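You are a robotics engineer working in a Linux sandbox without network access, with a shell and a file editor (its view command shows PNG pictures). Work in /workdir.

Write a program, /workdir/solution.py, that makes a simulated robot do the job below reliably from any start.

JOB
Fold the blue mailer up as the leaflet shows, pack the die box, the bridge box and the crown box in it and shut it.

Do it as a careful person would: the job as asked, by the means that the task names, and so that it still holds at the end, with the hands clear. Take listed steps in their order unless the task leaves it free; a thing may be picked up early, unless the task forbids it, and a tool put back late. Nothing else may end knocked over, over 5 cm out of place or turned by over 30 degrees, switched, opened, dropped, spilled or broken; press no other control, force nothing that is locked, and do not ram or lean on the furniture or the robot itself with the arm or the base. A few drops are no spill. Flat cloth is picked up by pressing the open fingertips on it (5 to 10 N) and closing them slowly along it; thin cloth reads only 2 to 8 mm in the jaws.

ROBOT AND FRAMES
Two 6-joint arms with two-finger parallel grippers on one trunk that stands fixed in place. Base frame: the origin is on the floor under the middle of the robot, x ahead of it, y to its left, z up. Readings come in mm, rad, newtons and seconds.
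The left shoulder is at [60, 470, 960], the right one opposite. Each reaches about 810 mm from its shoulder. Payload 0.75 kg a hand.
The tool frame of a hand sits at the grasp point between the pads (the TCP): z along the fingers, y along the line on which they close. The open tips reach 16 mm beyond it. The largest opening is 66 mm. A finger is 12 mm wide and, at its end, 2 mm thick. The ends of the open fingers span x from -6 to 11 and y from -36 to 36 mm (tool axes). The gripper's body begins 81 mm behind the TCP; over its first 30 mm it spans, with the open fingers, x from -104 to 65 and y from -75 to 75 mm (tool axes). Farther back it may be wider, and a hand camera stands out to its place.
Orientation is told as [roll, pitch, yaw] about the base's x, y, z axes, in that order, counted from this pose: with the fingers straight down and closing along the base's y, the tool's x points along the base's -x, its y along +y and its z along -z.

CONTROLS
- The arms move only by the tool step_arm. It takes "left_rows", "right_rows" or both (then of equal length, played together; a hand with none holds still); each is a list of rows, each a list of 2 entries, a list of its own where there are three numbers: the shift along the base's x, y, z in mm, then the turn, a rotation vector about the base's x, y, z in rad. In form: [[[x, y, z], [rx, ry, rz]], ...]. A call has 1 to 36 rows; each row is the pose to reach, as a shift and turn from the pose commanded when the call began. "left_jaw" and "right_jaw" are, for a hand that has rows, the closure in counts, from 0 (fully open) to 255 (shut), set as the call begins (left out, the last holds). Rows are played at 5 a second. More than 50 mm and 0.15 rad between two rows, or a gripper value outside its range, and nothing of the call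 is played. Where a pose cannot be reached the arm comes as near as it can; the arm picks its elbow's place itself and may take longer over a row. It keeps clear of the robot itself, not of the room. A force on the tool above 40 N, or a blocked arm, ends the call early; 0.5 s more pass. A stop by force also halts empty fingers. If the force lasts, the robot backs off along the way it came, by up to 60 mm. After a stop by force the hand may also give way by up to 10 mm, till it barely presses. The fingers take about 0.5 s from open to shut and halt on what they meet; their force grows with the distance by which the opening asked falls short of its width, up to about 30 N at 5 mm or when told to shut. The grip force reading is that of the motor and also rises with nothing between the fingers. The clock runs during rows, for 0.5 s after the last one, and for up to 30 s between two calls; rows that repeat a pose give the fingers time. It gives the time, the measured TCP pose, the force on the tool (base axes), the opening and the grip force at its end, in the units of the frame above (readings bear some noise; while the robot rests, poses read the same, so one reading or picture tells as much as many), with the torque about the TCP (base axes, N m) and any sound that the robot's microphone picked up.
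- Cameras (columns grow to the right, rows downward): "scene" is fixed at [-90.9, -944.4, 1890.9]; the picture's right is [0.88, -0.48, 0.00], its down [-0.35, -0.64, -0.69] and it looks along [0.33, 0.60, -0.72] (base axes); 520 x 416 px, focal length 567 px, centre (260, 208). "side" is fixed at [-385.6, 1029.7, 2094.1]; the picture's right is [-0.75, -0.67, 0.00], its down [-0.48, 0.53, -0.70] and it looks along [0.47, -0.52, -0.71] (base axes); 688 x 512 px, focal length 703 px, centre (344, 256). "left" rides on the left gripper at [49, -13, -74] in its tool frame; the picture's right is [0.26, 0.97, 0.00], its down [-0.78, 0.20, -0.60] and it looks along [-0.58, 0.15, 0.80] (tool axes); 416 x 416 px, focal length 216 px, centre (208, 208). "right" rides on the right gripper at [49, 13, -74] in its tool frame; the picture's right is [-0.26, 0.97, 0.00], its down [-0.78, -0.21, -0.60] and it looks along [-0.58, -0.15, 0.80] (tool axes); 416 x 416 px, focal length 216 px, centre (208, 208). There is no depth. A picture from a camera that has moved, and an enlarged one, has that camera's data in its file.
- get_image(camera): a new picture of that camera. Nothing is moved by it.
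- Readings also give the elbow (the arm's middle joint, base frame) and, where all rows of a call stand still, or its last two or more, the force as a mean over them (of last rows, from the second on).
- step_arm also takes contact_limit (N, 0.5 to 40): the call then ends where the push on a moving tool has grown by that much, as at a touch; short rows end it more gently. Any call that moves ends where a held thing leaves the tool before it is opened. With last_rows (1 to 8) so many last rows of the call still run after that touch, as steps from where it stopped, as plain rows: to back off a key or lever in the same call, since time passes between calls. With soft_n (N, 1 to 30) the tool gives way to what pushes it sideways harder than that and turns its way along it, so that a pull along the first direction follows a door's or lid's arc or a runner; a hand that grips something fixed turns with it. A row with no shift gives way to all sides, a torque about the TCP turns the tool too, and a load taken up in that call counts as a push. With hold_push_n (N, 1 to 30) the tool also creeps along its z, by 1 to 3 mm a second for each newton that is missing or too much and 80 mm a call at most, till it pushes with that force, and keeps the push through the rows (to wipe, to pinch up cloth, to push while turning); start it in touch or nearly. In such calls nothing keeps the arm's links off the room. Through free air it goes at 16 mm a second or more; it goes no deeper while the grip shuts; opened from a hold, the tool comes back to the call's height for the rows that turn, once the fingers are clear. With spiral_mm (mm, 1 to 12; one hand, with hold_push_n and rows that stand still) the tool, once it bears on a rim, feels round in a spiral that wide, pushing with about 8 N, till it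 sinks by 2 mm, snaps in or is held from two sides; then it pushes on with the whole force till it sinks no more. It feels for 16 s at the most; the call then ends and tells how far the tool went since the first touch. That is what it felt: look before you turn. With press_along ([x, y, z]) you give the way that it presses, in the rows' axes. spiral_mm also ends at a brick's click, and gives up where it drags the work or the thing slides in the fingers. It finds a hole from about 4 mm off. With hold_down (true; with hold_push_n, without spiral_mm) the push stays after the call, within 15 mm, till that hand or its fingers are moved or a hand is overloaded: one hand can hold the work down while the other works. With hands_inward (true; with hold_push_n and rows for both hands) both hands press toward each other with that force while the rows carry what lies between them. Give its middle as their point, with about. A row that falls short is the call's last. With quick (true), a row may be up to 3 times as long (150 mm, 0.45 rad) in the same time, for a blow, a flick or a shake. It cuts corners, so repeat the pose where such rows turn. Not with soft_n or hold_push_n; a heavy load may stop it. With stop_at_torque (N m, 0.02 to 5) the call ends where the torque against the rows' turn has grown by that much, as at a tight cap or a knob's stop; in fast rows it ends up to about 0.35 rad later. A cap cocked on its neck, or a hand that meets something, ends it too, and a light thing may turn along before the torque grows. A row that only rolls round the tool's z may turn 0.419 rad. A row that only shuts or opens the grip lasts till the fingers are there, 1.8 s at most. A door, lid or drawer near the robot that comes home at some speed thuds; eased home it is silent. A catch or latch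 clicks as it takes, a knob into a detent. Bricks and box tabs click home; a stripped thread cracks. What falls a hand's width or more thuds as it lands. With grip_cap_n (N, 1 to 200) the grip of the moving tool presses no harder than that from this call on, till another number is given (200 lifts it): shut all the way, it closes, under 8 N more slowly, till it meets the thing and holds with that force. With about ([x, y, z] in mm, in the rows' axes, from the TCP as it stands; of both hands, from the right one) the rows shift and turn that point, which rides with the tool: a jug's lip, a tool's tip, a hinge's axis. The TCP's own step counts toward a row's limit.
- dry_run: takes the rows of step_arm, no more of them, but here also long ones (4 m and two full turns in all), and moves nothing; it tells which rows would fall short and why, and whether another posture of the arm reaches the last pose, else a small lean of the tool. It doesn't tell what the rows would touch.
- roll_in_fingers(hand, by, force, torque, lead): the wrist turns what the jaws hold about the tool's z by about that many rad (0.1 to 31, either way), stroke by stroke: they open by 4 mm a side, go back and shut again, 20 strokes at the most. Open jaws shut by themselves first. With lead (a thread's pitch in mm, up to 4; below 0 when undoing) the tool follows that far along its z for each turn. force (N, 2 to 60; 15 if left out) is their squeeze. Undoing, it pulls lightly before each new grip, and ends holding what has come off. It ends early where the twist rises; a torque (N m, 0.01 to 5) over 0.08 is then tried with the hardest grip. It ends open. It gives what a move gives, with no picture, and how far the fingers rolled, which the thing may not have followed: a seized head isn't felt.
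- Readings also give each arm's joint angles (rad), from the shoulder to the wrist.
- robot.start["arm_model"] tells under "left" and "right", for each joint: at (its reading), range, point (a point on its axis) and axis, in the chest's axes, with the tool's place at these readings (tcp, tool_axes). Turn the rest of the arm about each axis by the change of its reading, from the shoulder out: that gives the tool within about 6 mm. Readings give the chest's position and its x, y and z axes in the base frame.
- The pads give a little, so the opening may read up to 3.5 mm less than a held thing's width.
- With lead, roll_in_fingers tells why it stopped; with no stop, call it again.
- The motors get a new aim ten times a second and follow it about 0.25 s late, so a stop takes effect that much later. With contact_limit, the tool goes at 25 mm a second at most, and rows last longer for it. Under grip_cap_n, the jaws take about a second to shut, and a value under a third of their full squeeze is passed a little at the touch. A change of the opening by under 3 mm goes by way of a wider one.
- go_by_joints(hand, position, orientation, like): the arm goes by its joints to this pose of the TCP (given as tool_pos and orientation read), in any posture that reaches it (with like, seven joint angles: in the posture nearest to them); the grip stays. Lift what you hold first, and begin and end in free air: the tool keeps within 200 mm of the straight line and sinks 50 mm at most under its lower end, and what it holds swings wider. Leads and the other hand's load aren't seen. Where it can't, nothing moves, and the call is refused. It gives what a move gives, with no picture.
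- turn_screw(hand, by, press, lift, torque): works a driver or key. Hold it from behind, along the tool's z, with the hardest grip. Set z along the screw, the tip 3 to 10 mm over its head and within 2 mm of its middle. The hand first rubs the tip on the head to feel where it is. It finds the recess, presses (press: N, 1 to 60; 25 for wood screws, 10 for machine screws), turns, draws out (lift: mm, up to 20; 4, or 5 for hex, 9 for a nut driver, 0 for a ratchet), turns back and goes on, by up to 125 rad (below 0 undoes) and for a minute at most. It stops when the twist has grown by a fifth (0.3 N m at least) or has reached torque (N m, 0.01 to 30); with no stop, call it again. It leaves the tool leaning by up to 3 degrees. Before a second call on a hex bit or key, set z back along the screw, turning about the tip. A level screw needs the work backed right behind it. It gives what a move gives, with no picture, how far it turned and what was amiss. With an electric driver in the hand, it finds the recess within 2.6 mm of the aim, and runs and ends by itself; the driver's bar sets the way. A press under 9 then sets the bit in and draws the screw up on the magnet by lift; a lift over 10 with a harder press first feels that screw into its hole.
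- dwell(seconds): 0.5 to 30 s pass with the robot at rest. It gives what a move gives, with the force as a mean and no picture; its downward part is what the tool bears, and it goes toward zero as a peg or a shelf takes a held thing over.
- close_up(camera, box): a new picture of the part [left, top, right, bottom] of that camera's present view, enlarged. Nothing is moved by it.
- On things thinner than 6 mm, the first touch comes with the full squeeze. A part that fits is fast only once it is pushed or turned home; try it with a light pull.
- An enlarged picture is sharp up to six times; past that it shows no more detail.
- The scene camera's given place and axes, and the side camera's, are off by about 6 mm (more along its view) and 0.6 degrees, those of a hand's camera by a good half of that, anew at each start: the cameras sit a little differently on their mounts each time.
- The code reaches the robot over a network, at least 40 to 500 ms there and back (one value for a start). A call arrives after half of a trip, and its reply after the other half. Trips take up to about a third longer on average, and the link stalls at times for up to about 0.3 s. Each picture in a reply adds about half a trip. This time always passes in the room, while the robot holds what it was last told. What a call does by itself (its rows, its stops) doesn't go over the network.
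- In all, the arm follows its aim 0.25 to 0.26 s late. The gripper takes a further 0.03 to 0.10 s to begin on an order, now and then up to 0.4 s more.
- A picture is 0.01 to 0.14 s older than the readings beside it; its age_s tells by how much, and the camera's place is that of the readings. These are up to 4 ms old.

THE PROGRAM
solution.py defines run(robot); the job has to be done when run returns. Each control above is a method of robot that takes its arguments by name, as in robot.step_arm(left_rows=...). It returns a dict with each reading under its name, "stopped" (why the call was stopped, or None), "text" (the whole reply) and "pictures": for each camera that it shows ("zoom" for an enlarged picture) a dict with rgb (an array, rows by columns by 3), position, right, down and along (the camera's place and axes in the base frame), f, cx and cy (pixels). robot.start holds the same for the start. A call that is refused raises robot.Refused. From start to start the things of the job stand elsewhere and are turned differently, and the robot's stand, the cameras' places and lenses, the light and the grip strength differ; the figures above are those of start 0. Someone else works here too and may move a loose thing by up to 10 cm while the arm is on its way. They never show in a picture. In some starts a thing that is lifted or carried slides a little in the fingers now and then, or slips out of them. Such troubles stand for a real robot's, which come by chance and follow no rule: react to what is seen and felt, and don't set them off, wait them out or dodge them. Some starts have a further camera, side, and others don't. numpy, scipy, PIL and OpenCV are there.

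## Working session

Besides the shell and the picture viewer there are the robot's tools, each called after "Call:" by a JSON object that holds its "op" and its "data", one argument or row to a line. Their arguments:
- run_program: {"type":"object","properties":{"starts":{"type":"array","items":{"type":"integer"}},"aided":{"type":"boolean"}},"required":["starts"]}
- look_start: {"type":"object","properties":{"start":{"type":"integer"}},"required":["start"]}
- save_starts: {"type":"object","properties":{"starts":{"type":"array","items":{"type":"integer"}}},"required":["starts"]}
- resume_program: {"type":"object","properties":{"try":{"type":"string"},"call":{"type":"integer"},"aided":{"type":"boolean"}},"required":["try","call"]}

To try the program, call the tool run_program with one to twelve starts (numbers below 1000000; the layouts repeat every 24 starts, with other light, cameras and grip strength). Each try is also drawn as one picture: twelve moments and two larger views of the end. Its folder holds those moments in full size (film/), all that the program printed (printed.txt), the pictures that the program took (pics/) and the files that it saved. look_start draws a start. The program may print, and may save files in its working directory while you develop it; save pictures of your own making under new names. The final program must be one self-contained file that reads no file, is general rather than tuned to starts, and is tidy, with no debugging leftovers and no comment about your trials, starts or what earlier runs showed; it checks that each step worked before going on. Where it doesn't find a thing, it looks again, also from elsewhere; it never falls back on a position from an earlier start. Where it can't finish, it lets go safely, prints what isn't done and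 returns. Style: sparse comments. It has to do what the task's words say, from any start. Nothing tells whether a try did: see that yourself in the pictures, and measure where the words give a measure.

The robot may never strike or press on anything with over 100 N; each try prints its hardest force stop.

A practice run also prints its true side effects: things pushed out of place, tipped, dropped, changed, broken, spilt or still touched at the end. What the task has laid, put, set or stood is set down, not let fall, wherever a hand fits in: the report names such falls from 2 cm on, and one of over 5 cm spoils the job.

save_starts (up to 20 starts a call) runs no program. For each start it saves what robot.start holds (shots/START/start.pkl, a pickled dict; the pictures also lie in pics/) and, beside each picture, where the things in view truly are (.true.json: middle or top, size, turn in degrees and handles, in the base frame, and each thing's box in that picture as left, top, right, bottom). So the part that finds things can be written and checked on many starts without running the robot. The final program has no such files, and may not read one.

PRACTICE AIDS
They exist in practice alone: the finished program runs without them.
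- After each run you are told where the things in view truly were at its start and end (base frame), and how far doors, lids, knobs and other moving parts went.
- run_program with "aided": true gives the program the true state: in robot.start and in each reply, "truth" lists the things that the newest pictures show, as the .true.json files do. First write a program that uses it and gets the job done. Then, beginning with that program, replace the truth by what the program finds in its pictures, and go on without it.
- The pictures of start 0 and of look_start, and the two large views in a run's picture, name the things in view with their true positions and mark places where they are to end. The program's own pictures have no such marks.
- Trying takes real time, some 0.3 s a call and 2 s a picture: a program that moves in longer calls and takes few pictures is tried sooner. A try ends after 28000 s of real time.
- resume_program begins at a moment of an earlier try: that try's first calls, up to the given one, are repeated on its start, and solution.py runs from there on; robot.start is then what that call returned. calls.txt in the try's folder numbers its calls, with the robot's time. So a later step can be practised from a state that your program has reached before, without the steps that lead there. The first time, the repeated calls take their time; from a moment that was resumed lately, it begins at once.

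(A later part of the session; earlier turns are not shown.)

```bash
cd /workdir; ls; wc -l src/*.py | tail -60
```

```text
cal16.pkl
cal22.pkl
cal4.pkl
dbg.py
dev.py
f1.py
feas.py
fing.pkl
fmap.py
geo1.py
job_before_flip_cleanup.py
m.png
m1.txt
m2.txt
mk.py
mock.py
mont.py
o.png
pics
rect.py
runs
shots
solution.py
src
start0
t1.py
t10.py
t11.py
t12.py
t13.py
t14.py
t15.py
t16.py
t17.py
t18.py
t19.py
t2.py
t20.py
t21.py
t3.py
t30.py
t31.py
t32.py
t33.py
t4.py
t5.py
t6.py
t7.py
t8.py
t9.py
top.py
   251 src/arm.py
    79 src/calib.py
    20 src/e1.py
    33 src/e10.py
    16 src/e11.py
    26 src/e12.py
    12 src/e13.py
     8 src/e14.py
    10 src/e15.py
    15 src/e16.py
    18 src/e17.py
    13 src/e18.py
    29 src/e19.py
    27 src/e2.py
     6 src/e20.py
    35 src/e21.py
    29 src/e22.py
    35 src/e23.py
    23 src/e24.py
    27 src/e25.py
    42 src/e26.py
    27 src/e27.py
    23 src/e28.py
    14 src/e29.py
    17 src/e3.py
    15 src/e30.py
    25 src/e31.py
    17 src/e32.py
    14 src/e33.py
    26 src/e34.py
    17 src/e35.py
    15 src/e36.py
    32 src/e4.py
    28 src/e5.py
    21 src/e6.py
    11 src/e7.py
    29 src/e8.py
     9 src/e9.py
   119 src/eyes.py
    42 src/head.py
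   577 src/job.py
   161 src/model.py
   267 src/vision.py
   134 src/x_dev.py
    75 src/x_lib.py
  2469 total
```

```bash
cd /workdir; cat src/job.py
```

```text
# ---------------------------------------------------------------- reaching
def behind(p, R, push, width):
    """The hand's pose that puts the end of the rear finger, as seen along push, at p."""
    return p + R[:, 1] * np.sign(R[:, 1] @ push) * width / 2, R


def sole(R):
    """How far a fingertip's lowest corner lies under its middle."""
    return (5 * abs(R[2, 0]) + 2.2 * abs(R[2, 1])) * UP


def leaning(arm, push, back=(0,), aside=(0,)):
    """Tool axes that close along push, with their rank: leaning back and to the left by these angles, best first."""
    level = np.cross(UP, push)
    axes = [(abs(a - back[0]) + 0.3 * abs(b - aside[0]), turn(-np.radians(a) * level) @ turn(-np.radians(b) * push)
             @ pointing(bearing(push), 90, roll)) for a in back for b in aside for roll in (90, -90)]
    return [(rank + arm.swing(R), R) for rank, R in axes]


def on_platform(p, R):
    points = hand_points(p, R, OPEN)
    return ((points[:, 0] < 205) & (points[:, 2] < 848)).any()


def flatwise(heading, roll):
    """Tool axes, in a flat panel's axes, with the fingers on both its faces."""
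    return pointing(heading, 0, 90 + roll)


HOLDING = 14
ANY_SIDE = (0, 10, -10, 20, -20, 30, -30, 38, -38)


class Reacher(Watcher):
    things = np.zeros((0, 3))

    def other(self, arm):
        return self.right if arm is self.left else self.left

    def hindrance(self, arm, poses, width, touch=(), alone=False, margin=4, mailer=None):
        """What is in the way of these poses, if anything. The fingers may touch the panels named."""
        if arm.room(poses) < 0:
            return 'the joints'
        other = self.other(arm)
        others = hand_points(*other.aim, other.width)
        mailer = mailer or self.mailer
        card, raised = mailer.cloud(), mailer.cloud(touch)
        raised = raised[raised[:, 2] > TABLE + 5]
        for p, R, *_ in poses:
            body = p + BODY @ R.T
            if body[:, 2].min() < TABLE + 8:
                return 'the table'
            if on_platform(p, R):
                return 'the platform'
            if not alone and min(body_gap(others, p, R), finger_gap(others, p, R, width)) < 22:
                return 'the other hand'
            if body_gap(card, p, R) < margin + 2 or finger_gap(raised, p, R, width) < margin:
                return 'the card'
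            if min(body_gap(self.things, p, R), finger_gap(self.things, p, R, width)) < margin:
                return 'another thing'

    def over(self, arm, p, R, height):
        p = np.r_[p[:2], max(p[2], TABLE + height)]
        while arm.joints(p, R)[2] < arm.LOW[2] + 0.05:
            p = p + 5 * unit((arm.shoulder - p) * [1, 1, 0])
        for _ in range(8):
            R = arm.pose(np.clip(arm.joints(p, R), arm.LOW + 0.03, arm.HIGH - 0.03))[1]
        return p, R

    def travel(self, arm, p, R, width):
        """Up, across by the lowest clear way, and down to the pose."""
        self.let_go(arm, 0)
        shares = np.linspace(0, 1, 14)
        for margin, height, straight in itertools.product((10, 2), (25, 50, 90, 130, 180, 250), (True, False)):
            a, b = (arm.joints(*self.over(arm, *end, height)) for end in (arm.aim, (p, R)))
            way = [arm.between(a, b, t) if straight else arm.pose(a + t * (b - a)) for t in shares]
            if not self.hindrance(arm, way, max(width, arm.width), margin=margin):
                break
        else:
            raise NoWay(f'the {arm.name} hand has no clear way')
        start, *way = way[::13] if straight else way
        if abs(width - arm.width) < 3:
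            return self.move({arm: [start, *way, (p, R)]})
        self.move({arm: [start]})
        self.move({arm: [*way, (p, R)]}, jaws={arm: width})

    def let_go(self, arm, rise=30):
        p, R = arm.aim
        if arm.force.any() or rise:
            self.move({arm: [(p, R), (p + rise * unit(0.2 * UP - R[:, 2]), R)]})

    def stand_back(self, arm):
        R = pointing(-60 * arm.side, 75)
        self.travel(arm, np.r_[360, self.mailer.p[1] + 270 * arm.side, TABLE + 150], R, arm.width)

    def overlook(self, arm, turned=0):
        """Takes the open hand to where its camera has the whole mailer before it."""
        for distance, dip, heading in itertools.product((220, 270, 330), (85, 70), (75, 95, 55)):
            pose = self.viewpoint(arm, pointing(-(heading + turned) * arm.side, dip), self.mailer.at(0, 10 * arm.side, 30), distance)
            if not self.hindrance(arm, [pose], OPEN, margin=25):
                return self.travel(arm, *pose, OPEN)

    def get_clear(self):
        """After a mishap: the hands let go and draw back the way their fingers point."""
        for arm in self.arms:
            if arm.force.any() or finger_gap(self.mailer.cloud(), arm.p, arm.R, arm.width) < 25:
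                p, R = arm.p, arm.R
                self.move({arm: [(p + 2 * UP, R)]}, jaws={arm: min(OPEN, arm.width + 18)}, rest=2, grip_cap_n=200)
                self.move({arm: [self.over(arm, p - 55 * R[:, 2], R, p[2] - TABLE + 30)]}, speed=70)

    def look(self, arm, moved=None, shift=6, spread=0.22):
        """Finds anew how the mailer lies; moved: the angles that some creases are now thought to have."""
        self.mailer = self.mailer.folded(moved or {})
        sigma = unsure(shift, shift / 2, creases=2)
        sigma[[5 + INDEX[name] for name in moved or ()]] = spread
        for turned in (0, 30, -30):
            if arm:
                self.overlook(arm, turned)
            views = [self.fixed_view(name, self.mailer.at(40, 0, 50), 260) for name in self.trusted]
            views += [self.hand_view(hand) for hand in self.arms if hand is arm or not arm]
            for lost in (False, True):
                m, seen = self.mailer.copy(), [copy.copy(view) for view in views]
                if lost:
                    m = locate(m, seen, m.yaw + np.radians(np.arange(-60, 61, 5)))[0]
                estimate(m, seen, sigma)
                self.saw(m, seen)
                if share_found(seen) > 0.4:
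                    self.mailer = m
                    return m
        raise Trouble('the mailer was lost from sight')

    def press(self, arm, p, R, force=21):
        self.travel(arm, p + 8 * UP, R, HOLDING)
        self.move({arm: [(p, R), (p, R, -force * UP)]}, speed=40)

    def stances(self, arm, spots):
        """Poses, best first, in which both fingertips press on one of these spots of the flat card."""
        options = []
        for k, spot in enumerate(spots):
            p = self.mailer.at(*spot, CARD / 2)
            if arm.force.any() and np.linalg.norm(p - arm.p) < 15:
                options.append((-9, arm.aim))
            for aside, dip, roll in itertools.product((-40, -20, 0, 20, 40), range(35, 91, 5), (0, -70, 70)):
                R = pointing(bearing(p - arm.shoulder) + aside, dip, roll)
                if arm.room([(p, R)]) > 0 and not on_platform(p - 30 * UP, R):
                    rank = 6 * k + abs(aside) / 5 + abs(dip - 65) / 3 + abs(roll) / 7
                    options.append((rank, (p + sole(R) + abs(R[2, 1]) * HOLDING / 2 * UP, R)))
        return [pose for _, pose in sorted(options, key=lambda option: option[0])
                if not self.hindrance(arm, [pose], HOLDING, alone=True)]

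    def hold(self, arm, spots):
        for stance in self.stances(arm, spots):
            if not self.hindrance(arm, [stance], HOLDING, margin=8):
                return self.press(arm, *stance, force=10)
        raise NoWay('there is no place to hold the mailer down')

    def arrange(self, arm, options, plan, width, moved, spots):
        """Takes the best option whose plan (hand poses, the mailer's states) is clear and leaves the other hand room.

        That hand is put to press on one of the spots, or stands back if there are none; with None it stays."""
        other, clear, self.touched = self.other(arm), {}, moved
        stances = functools.cache(lambda: self.stances(other, spots) if spots else [other.aim if spots is None else None])
        options = [option for _, option in sorted(options, key=lambda option: option[0])]

        def work(option):
            poses, states = plan(option)
            why = arm.room(poses) < 0 and 'the joints'
            for pose, m in zip(poses, states):
                why = why or self.hindrance(arm, [pose], width, moved, alone=True, mailer=m)
            self.why(why, poses)
            card = np.vstack([m.cloud() for m in states])[::2]
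            return not why and (card[card[:, 2] > TABLE + 6], np.vstack([hand_points(*pose[:2], width) for pose in poses]))

        def gap(pose, card, hand):
            return min(min(body_gap(points, *pose), finger_gap(points, *pose, HOLDING)) + bonus
                       for points, bonus in ((card, 99 if spots is None else 18), (hand, 0)))

        for need in (35, 22):
            for k, option in enumerate(options):
                if k not in clear:
                    clear[k] = work(option)
                for stance in stances() if clear[k] else ():
                    if stance is None:
                        if gap(other.aim, *clear[k]) < 60:
                            self.stand_back(other)
                        self.let_go(other, 30 * other.force.any())
                        return option
                    if gap(stance, *clear[k]) > need:
                        self.chosen(arm, plan(option)[0], stance, gap(stance, *clear[k]))
                        if spots and not (other.force.any() and np.allclose(stance[0], other.aim[0])):
                            if body_gap(hand_points(*arm.aim, arm.width), stance[0] + 40 * UP, stance[1]) < 70:
                                self.stand_back(arm)
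                            self.press(other, *stance)
                        return option
        raise NoWay(f'the hands cannot get at the {moved[0]}')


# ---------------------------------------------------------------- folding
HANDLE = 'back_ear', 1
BASE = [(-10, -45), (15, -45), (25, -60), (25, -75), (20, -105), (0, -135), (0, -195)]


class Folder(Reacher):
    def unpinch(self, arm, width=30, away=30):
        self.grip(arm, width)
        p, R = arm.aim
        self.move({arm: [self.over(arm, p - away * R[:, 2], R, p[2] - TABLE + 0.8 * away)]}, speed=100)

    def take(self, arm, name, spots, headings, states, holds=(), touch=(), width=36):
        """Pinches a panel at one of these spots; gives the poses that carry it through these states of the mailer.

        headings: ways that the fingers may point in the flat panel, best first."""
        def plan(option):
            spot, grasp = option
            poses = [(m.on(name, *spot), m.frames()[0][INDEX[name]] @ grasp) for m in states]
            line = spot - np.arange(80)[:, None] * grasp[:2, 2]
            depth = np.any([_inside(INDEX[n], line, 0.1) for n in (name, *touch)], 0).sum()
            edge, R = self.mailer.on(name, *line[depth - 1]), poses[0][1]
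            return [(edge + k * R[:, 2], R) for k in (-9, 0.6 * depth)] + poses, [self.mailer] * 2 + states

        options = [(10 * i + 4 * k + arm.swing(plan((spot, grasp))[0][0][1]), (spot, grasp))
                   for i, spot in enumerate(spots) for k, heading in enumerate(headings)
                   for grasp in (flatwise(heading, 0), flatwise(heading, 180))]
        before, first, *poses = plan(self.arrange(arm, options, plan, 6, [name, *touch], holds))[0]
        self.travel(arm, *before, width)
        self.move({arm: [first, poses[0]]}, speed=70)
        self.settle(arm, within=2)
        self.grip(arm, 0)
        if arm.width < 0.7:
            raise Trouble(f'the pinch missed the {name}')
        return [(*pose, m) for pose, m in zip(poses, states)]

    def carry(self, arm, steps, speed=80):
        self.move({arm: [(p, R) for p, R, _ in steps]}, speed=speed)
        self.mailer = steps[-1][2].copy()
        self.probe_all(arm, self.mailer)

    def between(self, start, end, steps):
        """States of the mailer on the way from some crease angles to others."""
        return [self.mailer.folded({name: start.get(name, self.mailer[name]) * (1 - t) + end[name] * t for name in end})
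                for t in np.linspace(0, 1, steps + 1)]

    def slide(self, m, x, y, yaw):
        """States of the mailer on the way to another place."""
        states, spin = [], (yaw - m.yaw + np.pi) % (2 * np.pi) - np.pi
        for t, up in ((0, 0), (0.05, 2), (0.5, 2), (1, 2), (1, 0)):
            states.append(m.copy())
            states[-1].p, states[-1].R = m.p + np.r_[t * ([x, y] - m.p[:2]), up], turn(t * spin * UP) @ m.R
        return states

    def shift(self, arm, *place):
        """Slides the mailer to this place by its front wall or, while that is down, by its ear."""
        m = self.mailer
        if m['front'] > 50:
            states = self.slide(m.folded({'front': max(80, m['front'])}), *place)
            steps = self.take(arm, 'front', [(-101, v) for v in (25, -25, 45)], (0, -15, 15, -30, 30), states, (), width=30)
        else:
            steps = self.take(arm, HANDLE, [(95, 115)], (-90, -75, -105, -60, -120), self.slide(m, *place))
        self.carry(arm, steps)
        self.unpinch(arm)
        return {'front': m['front']}

    def twist_ear(self, arm, s):
        ear, leaned = ('front_ear', s), self.mailer['front']
        states = self.between({'front': 88}, {'front': 88, ear: 158}, 8)
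        steps = self.take(arm, ear, [(-100, 123 * s)], (0, -15 * s, 15 * s), states, [(10, -195)], ['front'], width=26)
        self.carry(arm, steps)
        self.carry(arm, steps[:3:-1])
        self.unpinch(arm, 16, 35)
        return {ear: 79, 'front': leaned}

    def hook(self, arm, s, holds):
        """Pinches a side by its inner wall and lifts the outer wall with it."""
        inner, top, outer = ('inner', s), ('top', s), ('outer', s)
        self.mailer[inner] = min(self.mailer[inner] + 20, max(self.mailer[inner], 55))
        for bent in (50, 38, 26):
            states = self.between({}, {outer: 4, inner: 80}, 2) + self.between({outer: 4, inner: 80}, {outer: 92, inner: bent}, 5)[1:]
            states.append(self.mailer.folded({outer: 47, inner: 42}))
            try:
                steps = self.take(arm, inner, [(0, 205 * s)], [-90 * s + k for k in ANY_SIDE], states, holds,
                                  [top, ('front_ear', s), ('back_ear', s)], 58)
            except NoWay:
                continue
            print('hook', bent)
            self.carry(arm, steps, 60)
            self.unpinch(arm)
            return {outer: 45, inner: 40}
        raise NoWay('the side wall is out of reach')

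    def push_ear(self, arm, ear):
        """Pushes a standing back ear round against its wall with the shut fingers."""
        m, s = self.mailer, ear[1]
        angles = np.r_[m[ear] - 16, np.linspace(m[ear], 178, 8)]
        rim = EDGES[EDGES[:, 0] == INDEX[ear], 1:3]

        def plan(R):
            poses = []
            for angle in angles:
                axes, origin = (part[INDEX[ear]] for part in m.folded({ear: angle}).frames())
< truncated lines 300-308 >
...oses = plan(self.arrange(arm, options, plan, 0, [ear, 'back'], None))[0]
        p, R = poses[0]
        self.travel(arm, p - 35 * R[:, 2], R, 0)
        for part in (poses[:5], poses[5:] + poses[-1:]):
            self.move({arm: part}, speed=60)
            self.probe_all(arm, m)
        self.move({arm: poses[:5:-1] + [(poses[6][0] - 70 * R[:, 2], R)]}, speed=80)

    def hug(self, arm, s):
        """Holds both walls up with one hand: a finger outside the front wall, the other pressing on the back ear."""
        m, ears = self.mailer, [('front_ear', s), ('back_ear', s)]
        states = self.between({}, {'front': 88}, 3)

        def plan(R):
            poses = []
            for state in states:
                lean = turn(np.radians(0.6 * (state['front'] - 88)) * m.R[:, 1]) @ R
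                poses.append(behind(state.on('front', -114, 61 * s, -CARD / 2), lean, m.R[:, 0], OPEN))
            (p, lean), upward = poses[0], unit(m.on('front', -121, 0) - m.on('front', -57, 0))
            p = p - 4 * m.R[:, 0]
            return [(p + 25 * upward, lean), (p - 2 * upward, lean)] + poses[1:], states[:1] + states

        options = [(abs(k - 88) + abs(dip - 22) + roll / 20, pointing(np.degrees(m.yaw) - s * k, dip, roll))
                   for k in (90, 82, 74) for dip in (17, 22, 28, 34) for roll in (0, 180)]
        above, *poses = plan(self.arrange(arm, options, plan, OPEN, [*ears, 'front'], None))[0]
        self.travel(arm, *above, OPEN)
        self.settle(arm)
        self.move({arm: [(*pose, k * 0.25 * m.R[:, 0]) for k, pose in enumerate(poses)]}, speed=40)
        self.glimpse('swung', arm, 'front', 'back', *ears)
        p, R = poses[-1]
        self.move({arm: [(p - 2 * UP, R, 1.5 * m.R[:, 0] - 8 * UP)]}, speed=20, rest=1)
        self.glimpse('landed', arm, 'front', 'back', *ears)
        m['front'] = 88

    def break_back(self, arm):
        """Works the back crease by the ear; then the other hand keeps the mailer from tipping back."""
        for most, ear in itertools.product((90, 84, 78, 72), (80, 72)):
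            up = self.between({HANDLE: ear}, {'back': most, HANDLE: ear}, 6)
            try:
                self.carry(arm, self.take(arm, HANDLE, [(99, 116)], (-105, -115, -125, -135, -145), up + up[5:2:-1],
                                          BASE if self.mailer['back'] > 15 else ()))
            except NoWay:
                continue
            print('break', most, ear)
            if not self.other(arm).force.any():
                self.hold(self.other(arm), BASE)
            self.unpinch(arm)
            return {'back': 0.53 * most - 13, HANDLE: 86}
        raise NoWay('the back ear is out of reach')

    def clamp(self, arm):
        """Pinches the front wall, stands it up and presses the mailer down by it."""
        s = arm.side
        self.carry(arm, self.take(arm, 'front', [(-99, v * s) for v in (30, 45, 10)], [-s * k for k in (30, 40, 20, 50, 10)],
                                  self.between({}, {'front': 87}, 2), (), width=30))
        self.move({arm: [(*arm.aim, -8 * UP)]})

    def raise_back(self, arm):
        """Pinches the lid and stands the back wall up by it, with the lid leaning back a little."""
        self.mailer['back'] = max(33, self.mailer['back'])
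        states = self.between({}, {'back': 88, 'lid': -3}, 4) + [self.mailer.folded({'back': 92, 'lid': -40})]
        steps = self.take(arm, 'lid', [(180, 72), (195, 72), (212, 72)], (-120, -130, -110, -100), states, None,
                          [('wing', 1)], OPEN)
        p, R, m = steps[0]
        axes, origin = (part[INDEX['lid']] for part in m.frames())
        self.grasp = (p - origin) @ axes, axes.T @ R
        self.carry(arm, steps[:-1])
        self.lean_lid(arm, (90, -3, 2, 13))

    def lean_lid(self, arm, *way):
        """Moves the pinched lid: angles of the back wall and the lid, and the forces forward and down."""
        poses = []
        for back, lid, pull, press in way:
            self.mailer = self.mailer.folded({'back': back, 'lid': lid})
            axes, origin = (part[INDEX['lid']] for part in self.mailer.frames())
            poses.append((origin + axes @ self.grasp[0] - min(3, press) * UP, axes @ self.grasp[1], -pull * self.mailer.R[:, 0] - press * UP))
        self.move({arm: poses}, speed=50)

    def shove(self, arm, s, holds, way, reach, width, ending):
        """Plans to push a side inward with the leading fingertip, this far from the inner wall's crease.

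        way: angles of the side's three creases; ending: further places of that fingertip, from the wall's foot."""
        m, inward = self.mailer, -s * self.mailer.R[:, 1]
        inner, top, outer = ('inner', s), ('top', s), ('outer', s)
        states = [m.folded({outer: a, top: b, inner: c}) for a, b, c in way[:1] + way]

        def lead(p, R):
            return behind(p + sole(R), R, -inward, width) if width else (p + sole(R) - 5 * inward, R)

        def plan(R):
            poses = []
            for k, state in enumerate(states):
                lean = turn(np.radians(np.interp(k, (2, 5), (10, 0))) * np.cross(inward, UP)) @ R
                tip, edge = (state.on(inner, -6, v * s, -CARD / 2) for v in (160.25 + reach, 223))
                face = lean[:, 2] - 0.43 * inward
                if edge[2] > tip[2]:
                    tip = min(tip, edge + (tip[2] - edge[2]) / face[2] * face, key=lambda p: p @ inward)
                poses.append(lead(tip - (1 + 12 * (k == 0)) * inward, lean))
            poses += [lead(m.at(-6, s * (HALF_V - v), w), R) for v, w in ending]
            return poses, states + states[-1:] * len(ending)

        if width:
            options = leaning(arm, inward, (2, 5, 8), [s * -k for k in (12, 18, 6, 25, 0, 32)])
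        else:
            options = leaning(arm, m.R[:, 0], (10, 16, 4, 22, 28), [s * k for k in (3, 8, -2)])
        poses = plan(self.arrange(arm, options, plan, width, [inner, top, outer, ('front_ear', s), ('back_ear', s)], holds))[0]
        self.travel(arm, *poses[0], width)
        return poses[1:]

    def crimp(self, arm, s, holds):
        """Folds the narrow top of a side, by pressing beside its ridge while the outer wall stands at its stop."""
        m, inward = self.mailer, -s * self.mailer.R[:, 1]
        inner, top, outer = ('inner', s), ('top', s), ('outer', s)
        way = [(m[outer] + t * (90 - m[outer]), m[top], m[inner] + 2 * t) for t in (0, 0.25, 0.5, 0.75, 1)]
        way += [(90, max(6, m[top]), 64), (90, max(10, m[top]), 76)]
        poses = self.shove(arm, s, holds, way, 8, 0, [(10, 72.5), (12, 71), (13.5, 68.5), (14, 66), (14, 65)])
        self.move({arm: poses[:5]}, speed=60)
        self.glimpse('up', arm, outer, top, inner)
        for pose, (push, press) in zip(poses[5:], ((1, 5), (3, 11), (6, 16), (6, 19), (3, 20), (1, 20), (0, 24))):
            self.move({arm: [(*pose, push * inward - press * UP)]}, speed=25)
            self.glimpse('crimp', arm, outer, top, inner)
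        p, R = poses[-1]
        self.move({arm: [(p + 4 * UP, R), (p + 15 * UP - 15 * inward, R), (p + 30 * UP - 70 * inward, R)]}, speed=60)
        return {outer: 47, top: 48, inner: 36}

    def roll(self, arm, s, holds, width=50):
        """Pushes a side over the ears, till the hand straddles the wall."""
        m = self.mailer
        inner, top, outer = ('inner', s), ('top', s), ('outer', s)
        way = [(m[outer] + t * (88 - m[outer]), m[top], m[inner] + 4 * t) for t in (0, 0.25, 0.5, 0.75, 1)]
        way += [(89, m[top] + t * (90 - m[top]), m[inner] + t * (76 - m[inner])) for t in (0.3, 0.55, 0.8)]
        poses = self.shove(arm, s, holds, way, 36, width, [(width / 2 + 3.5, 22)])
        for part in (poses[:5], poses[5:-1], poses[-1:]):
            self.move({arm: part}, speed=60)
            self.glimpse('roll', arm, outer, top, inner)
        self.settle(arm)
        self.grip(arm, 17)

    def arc(self, name, u, v, degrees, w=0.0):
        """Where a point of the flat blank would be with that panel's crease at this angle."""
        return self.mailer.folded({name: degrees}).on(name, u, v, w)

    def outward(self, name):
        return self.mailer.R @ np.cross(UP, AXIS[INDEX[name]])

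    def family(self, name):
        return [n for n, moves in zip(NAMES, MOVES[:, INDEX[name]]) if moves]

    def flip(self, arm, name, spots, most=54, press=23):
        """Raises a panel: one fingertip presses behind its crease, the other closes on its edge, and the hand rocks over."""
        out, start = self.outward(name), self.mailer[name]

        def at(option, angle, away=0.0, width=OPEN):
            R = turn(np.radians(angle) * np.cross(out, UP)) @ option[0]
            pivot = self.mailer.at(*option[1], CARD / 2) + (away - OPEN) * out + max(0, -OPEN * sin(angle)) * UP
            return behind(pivot + sole(R), R, out, width)

        def plan(option):
            return ([at(option, -5, 7), at(option, most / 2), at(option, most)],
                    [self.mailer.folded({name: start + a}) for a in (0, most / 2, most)])

        options = [(rank + 2 * k, (R, spot)) for rank, R in leaning(arm, -out, (2.4,), ANY_SIDE) for k, spot in enumerate(spots)]
        option = self.arrange(arm, options, plan, OPEN, self.family(name), ())
        p, R = at(option, -5, 7) if start < 11 else at(option, 0, max(0, 7 - start / 4))
        self.travel(arm, p + 4 * UP, R, OPEN)
        self.settle(arm)
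        if start < 11:
            self.move({arm: [(p - UP, R, -2 * UP), (p - UP - 12 * out, R, -1.5 * UP - out)]}, speed=30)
            self.mailer.p += min(0, (arm.p - p) @ out + 7) * out
        self.move({arm: [(*at(option, 0), -3 * UP), (*at(option, 0), -press * UP)]}, speed=30)
        tilt = 0
        for _ in range(4):
            # The inner fingertip has to bear the load, with the outer one just touching the table.
            excess = -OPEN * arm.R[2, 1] * np.sign(arm.R[:, 1] @ out) - 2.5
            if excess < 0.3 and (excess > -0.3 or start >= 11):
                break
            tilt += 1.2 * np.degrees(excess / OPEN)
            self.move({arm: [(*at(option, tilt), -press * UP)]})
        self.grip(arm, 0, grip_cap_n=14)
        self.glimpse('shut', arm, name)
        least = 50 * cos(start)
        if arm.width > least:
            self.move({arm: [(*at(option, a, 0, arm.width), -force * UP) for a, force in ((4, 19), (14, 15), (most, 10))]}, speed=45)
        self.glimpse('flip', arm, name)
        held = arm.width > least
        if not held:
            self.move({arm: [(arm.p + 5 * UP, arm.R)]}, speed=50)
        self.grip(arm, OPEN, grip_cap_n=200)
        p, R = arm.aim
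        self.move({arm: [(p, R), (p + 12 * out + 8 * UP, R), (p + 20 * out + 55 * UP, R)]}, speed=80)
        return {name: start + held * (21 - start / 4)}

    def sweep(self, arm, name, u, v, spots, most, width=30):
        """Pushes a raised panel over by its edge with one finger behind it, and lets it come back."""
        out = self.outward(name)
        hinge = self.mailer.on(name, *np.where(AXIS[INDEX[name]][:2], (u, v), PIVOT[INDEX[name]][:2]))
        start = np.clip(22, self.mailer[name] - 10, self.mailer[name])
        gap = self.arc(name, u, v, start)[2] - TABLE - 3

        def at(R, angle, away=0.0, up=0.0):
            along = unit(R[:, 2] - np.cross(UP, out) * (R[:, 2] @ np.cross(UP, out)))
            inward = unit(hinge - self.arc(name, u, v, angle))
            depth = min(22, gap / abs(along[2]) + max(0, angle - 45) / 2)
            p = self.arc(name, u, v, angle, -CARD / 2) + depth * (along if along @ out > inward @ out else inward)
            return behind(p + sole(R) + away * out + up * UP, R, -out, width)

        def plan(R):
            angles = np.linspace(start, most, 5)
            return [at(R, a, 9 * (a == start)) for a in angles], [self.mailer.folded({name: a}) for a in angles]

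        leans = (25, 30, 20, 15, 10) if start < 22 else (15, 20, 10, 25, 5)
        R = self.arrange(arm, leaning(arm, -out, leans, ANY_SIDE), plan, width, self.family(name), spots)
        self.travel(arm, *at(R, start, 9), width)
        way = [at(R, start, 2)] + [at(R, a) for a in np.r_[np.arange(start + 8, most, 12), most, most]]
        way += [at(R, a) for a in np.linspace(most, 0.45 * most, 6)] + [at(R, 0.42 * most, 5, 35)]
        self.move({arm: way}, speed=70)
        return {name: 0.53 * most - 8}


# ---------------------------------------------------------------- the job
LEFT_INNER, LEFT_OUTER = ('inner', 1), ('outer', 1)


class Job(Folder):
    def astray(self, shift, twist):
        x, y, yaw = self.station
        return np.linalg.norm(self.mailer.p[:2] - [x, y]) > shift or abs(self.mailer.yaw - yaw) > np.radians(twist)

    def next_fold(self):
        """The step that the mailer needs next, as a name, an action and its arguments."""
        m, arm = self.mailer, self.left
        if m['back'] < 15:
            if m[HANDLE] < 11:
                return 'raise the left back ear', self.flip, arm, HANDLE, [(84, 137.3)]
            if m[HANDLE] < 79:
                return 'fold the left back ear', self.sweep, arm, HANDLE, 84, 137.3, [(0, -20), (0, -60), (0, -110), (0, -195)], 176
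            if self.astray(22, 7):
                return 'bring the blank into place', self.shift, arm, *self.station
            if m[LEFT_INNER] < 29 and m['front'] < 11:
                return 'raise the left inner wall', self.flip, arm, LEFT_INNER, [(0, 223.2)]
            if m['front'] < 11:
                return 'raise the front wall', self.flip, arm, 'front', [(-121.5, v) for v in (25, -25, -50)]
            if m['front'] < 61 and max(m['front_ear', s] for s in (1, -1)) < 20:
                return 'fold the front wall', self.sweep, arm, 'front', -121.5, 30, [(45, -60), (40, -75), (30, -110), (20, -135)], 149
            for s in (1, -1):
                if m['front_ear', s] < 66:
                    return 'fold the front ears', self.twist_ear, arm, s
            self.station = self.stations[1]
            if self.astray(12, 5):
                return 'bring the blank into place', self.shift, arm, *self.station
            return 'fold the back wall', self.break_back, arm
        if m['back'] < 25 and m[LEFT_OUTER] < 33:
            return 'fold the back wall', self.break_back, arm
        if m[LEFT_OUTER] < 33:
            return 'fold the left outer wall', self.hook, arm, 1, BASE

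    def advance(self, step):
        name, action, *arguments = step
        print(name)
        try:
            moved = action(*arguments)
        except NoWay:
            if not self.astray(6, 3):
                raise
            moved = self.shift(self.left, *self.station)
        except Trouble as trouble:
            print(f'could not {name}: {trouble}')
            self.get_clear()
            return self.look(self.left, {crease: self.mailer[crease] for crease in self.touched}, 12, 0.45)
        self.look(self.left, moved)
```

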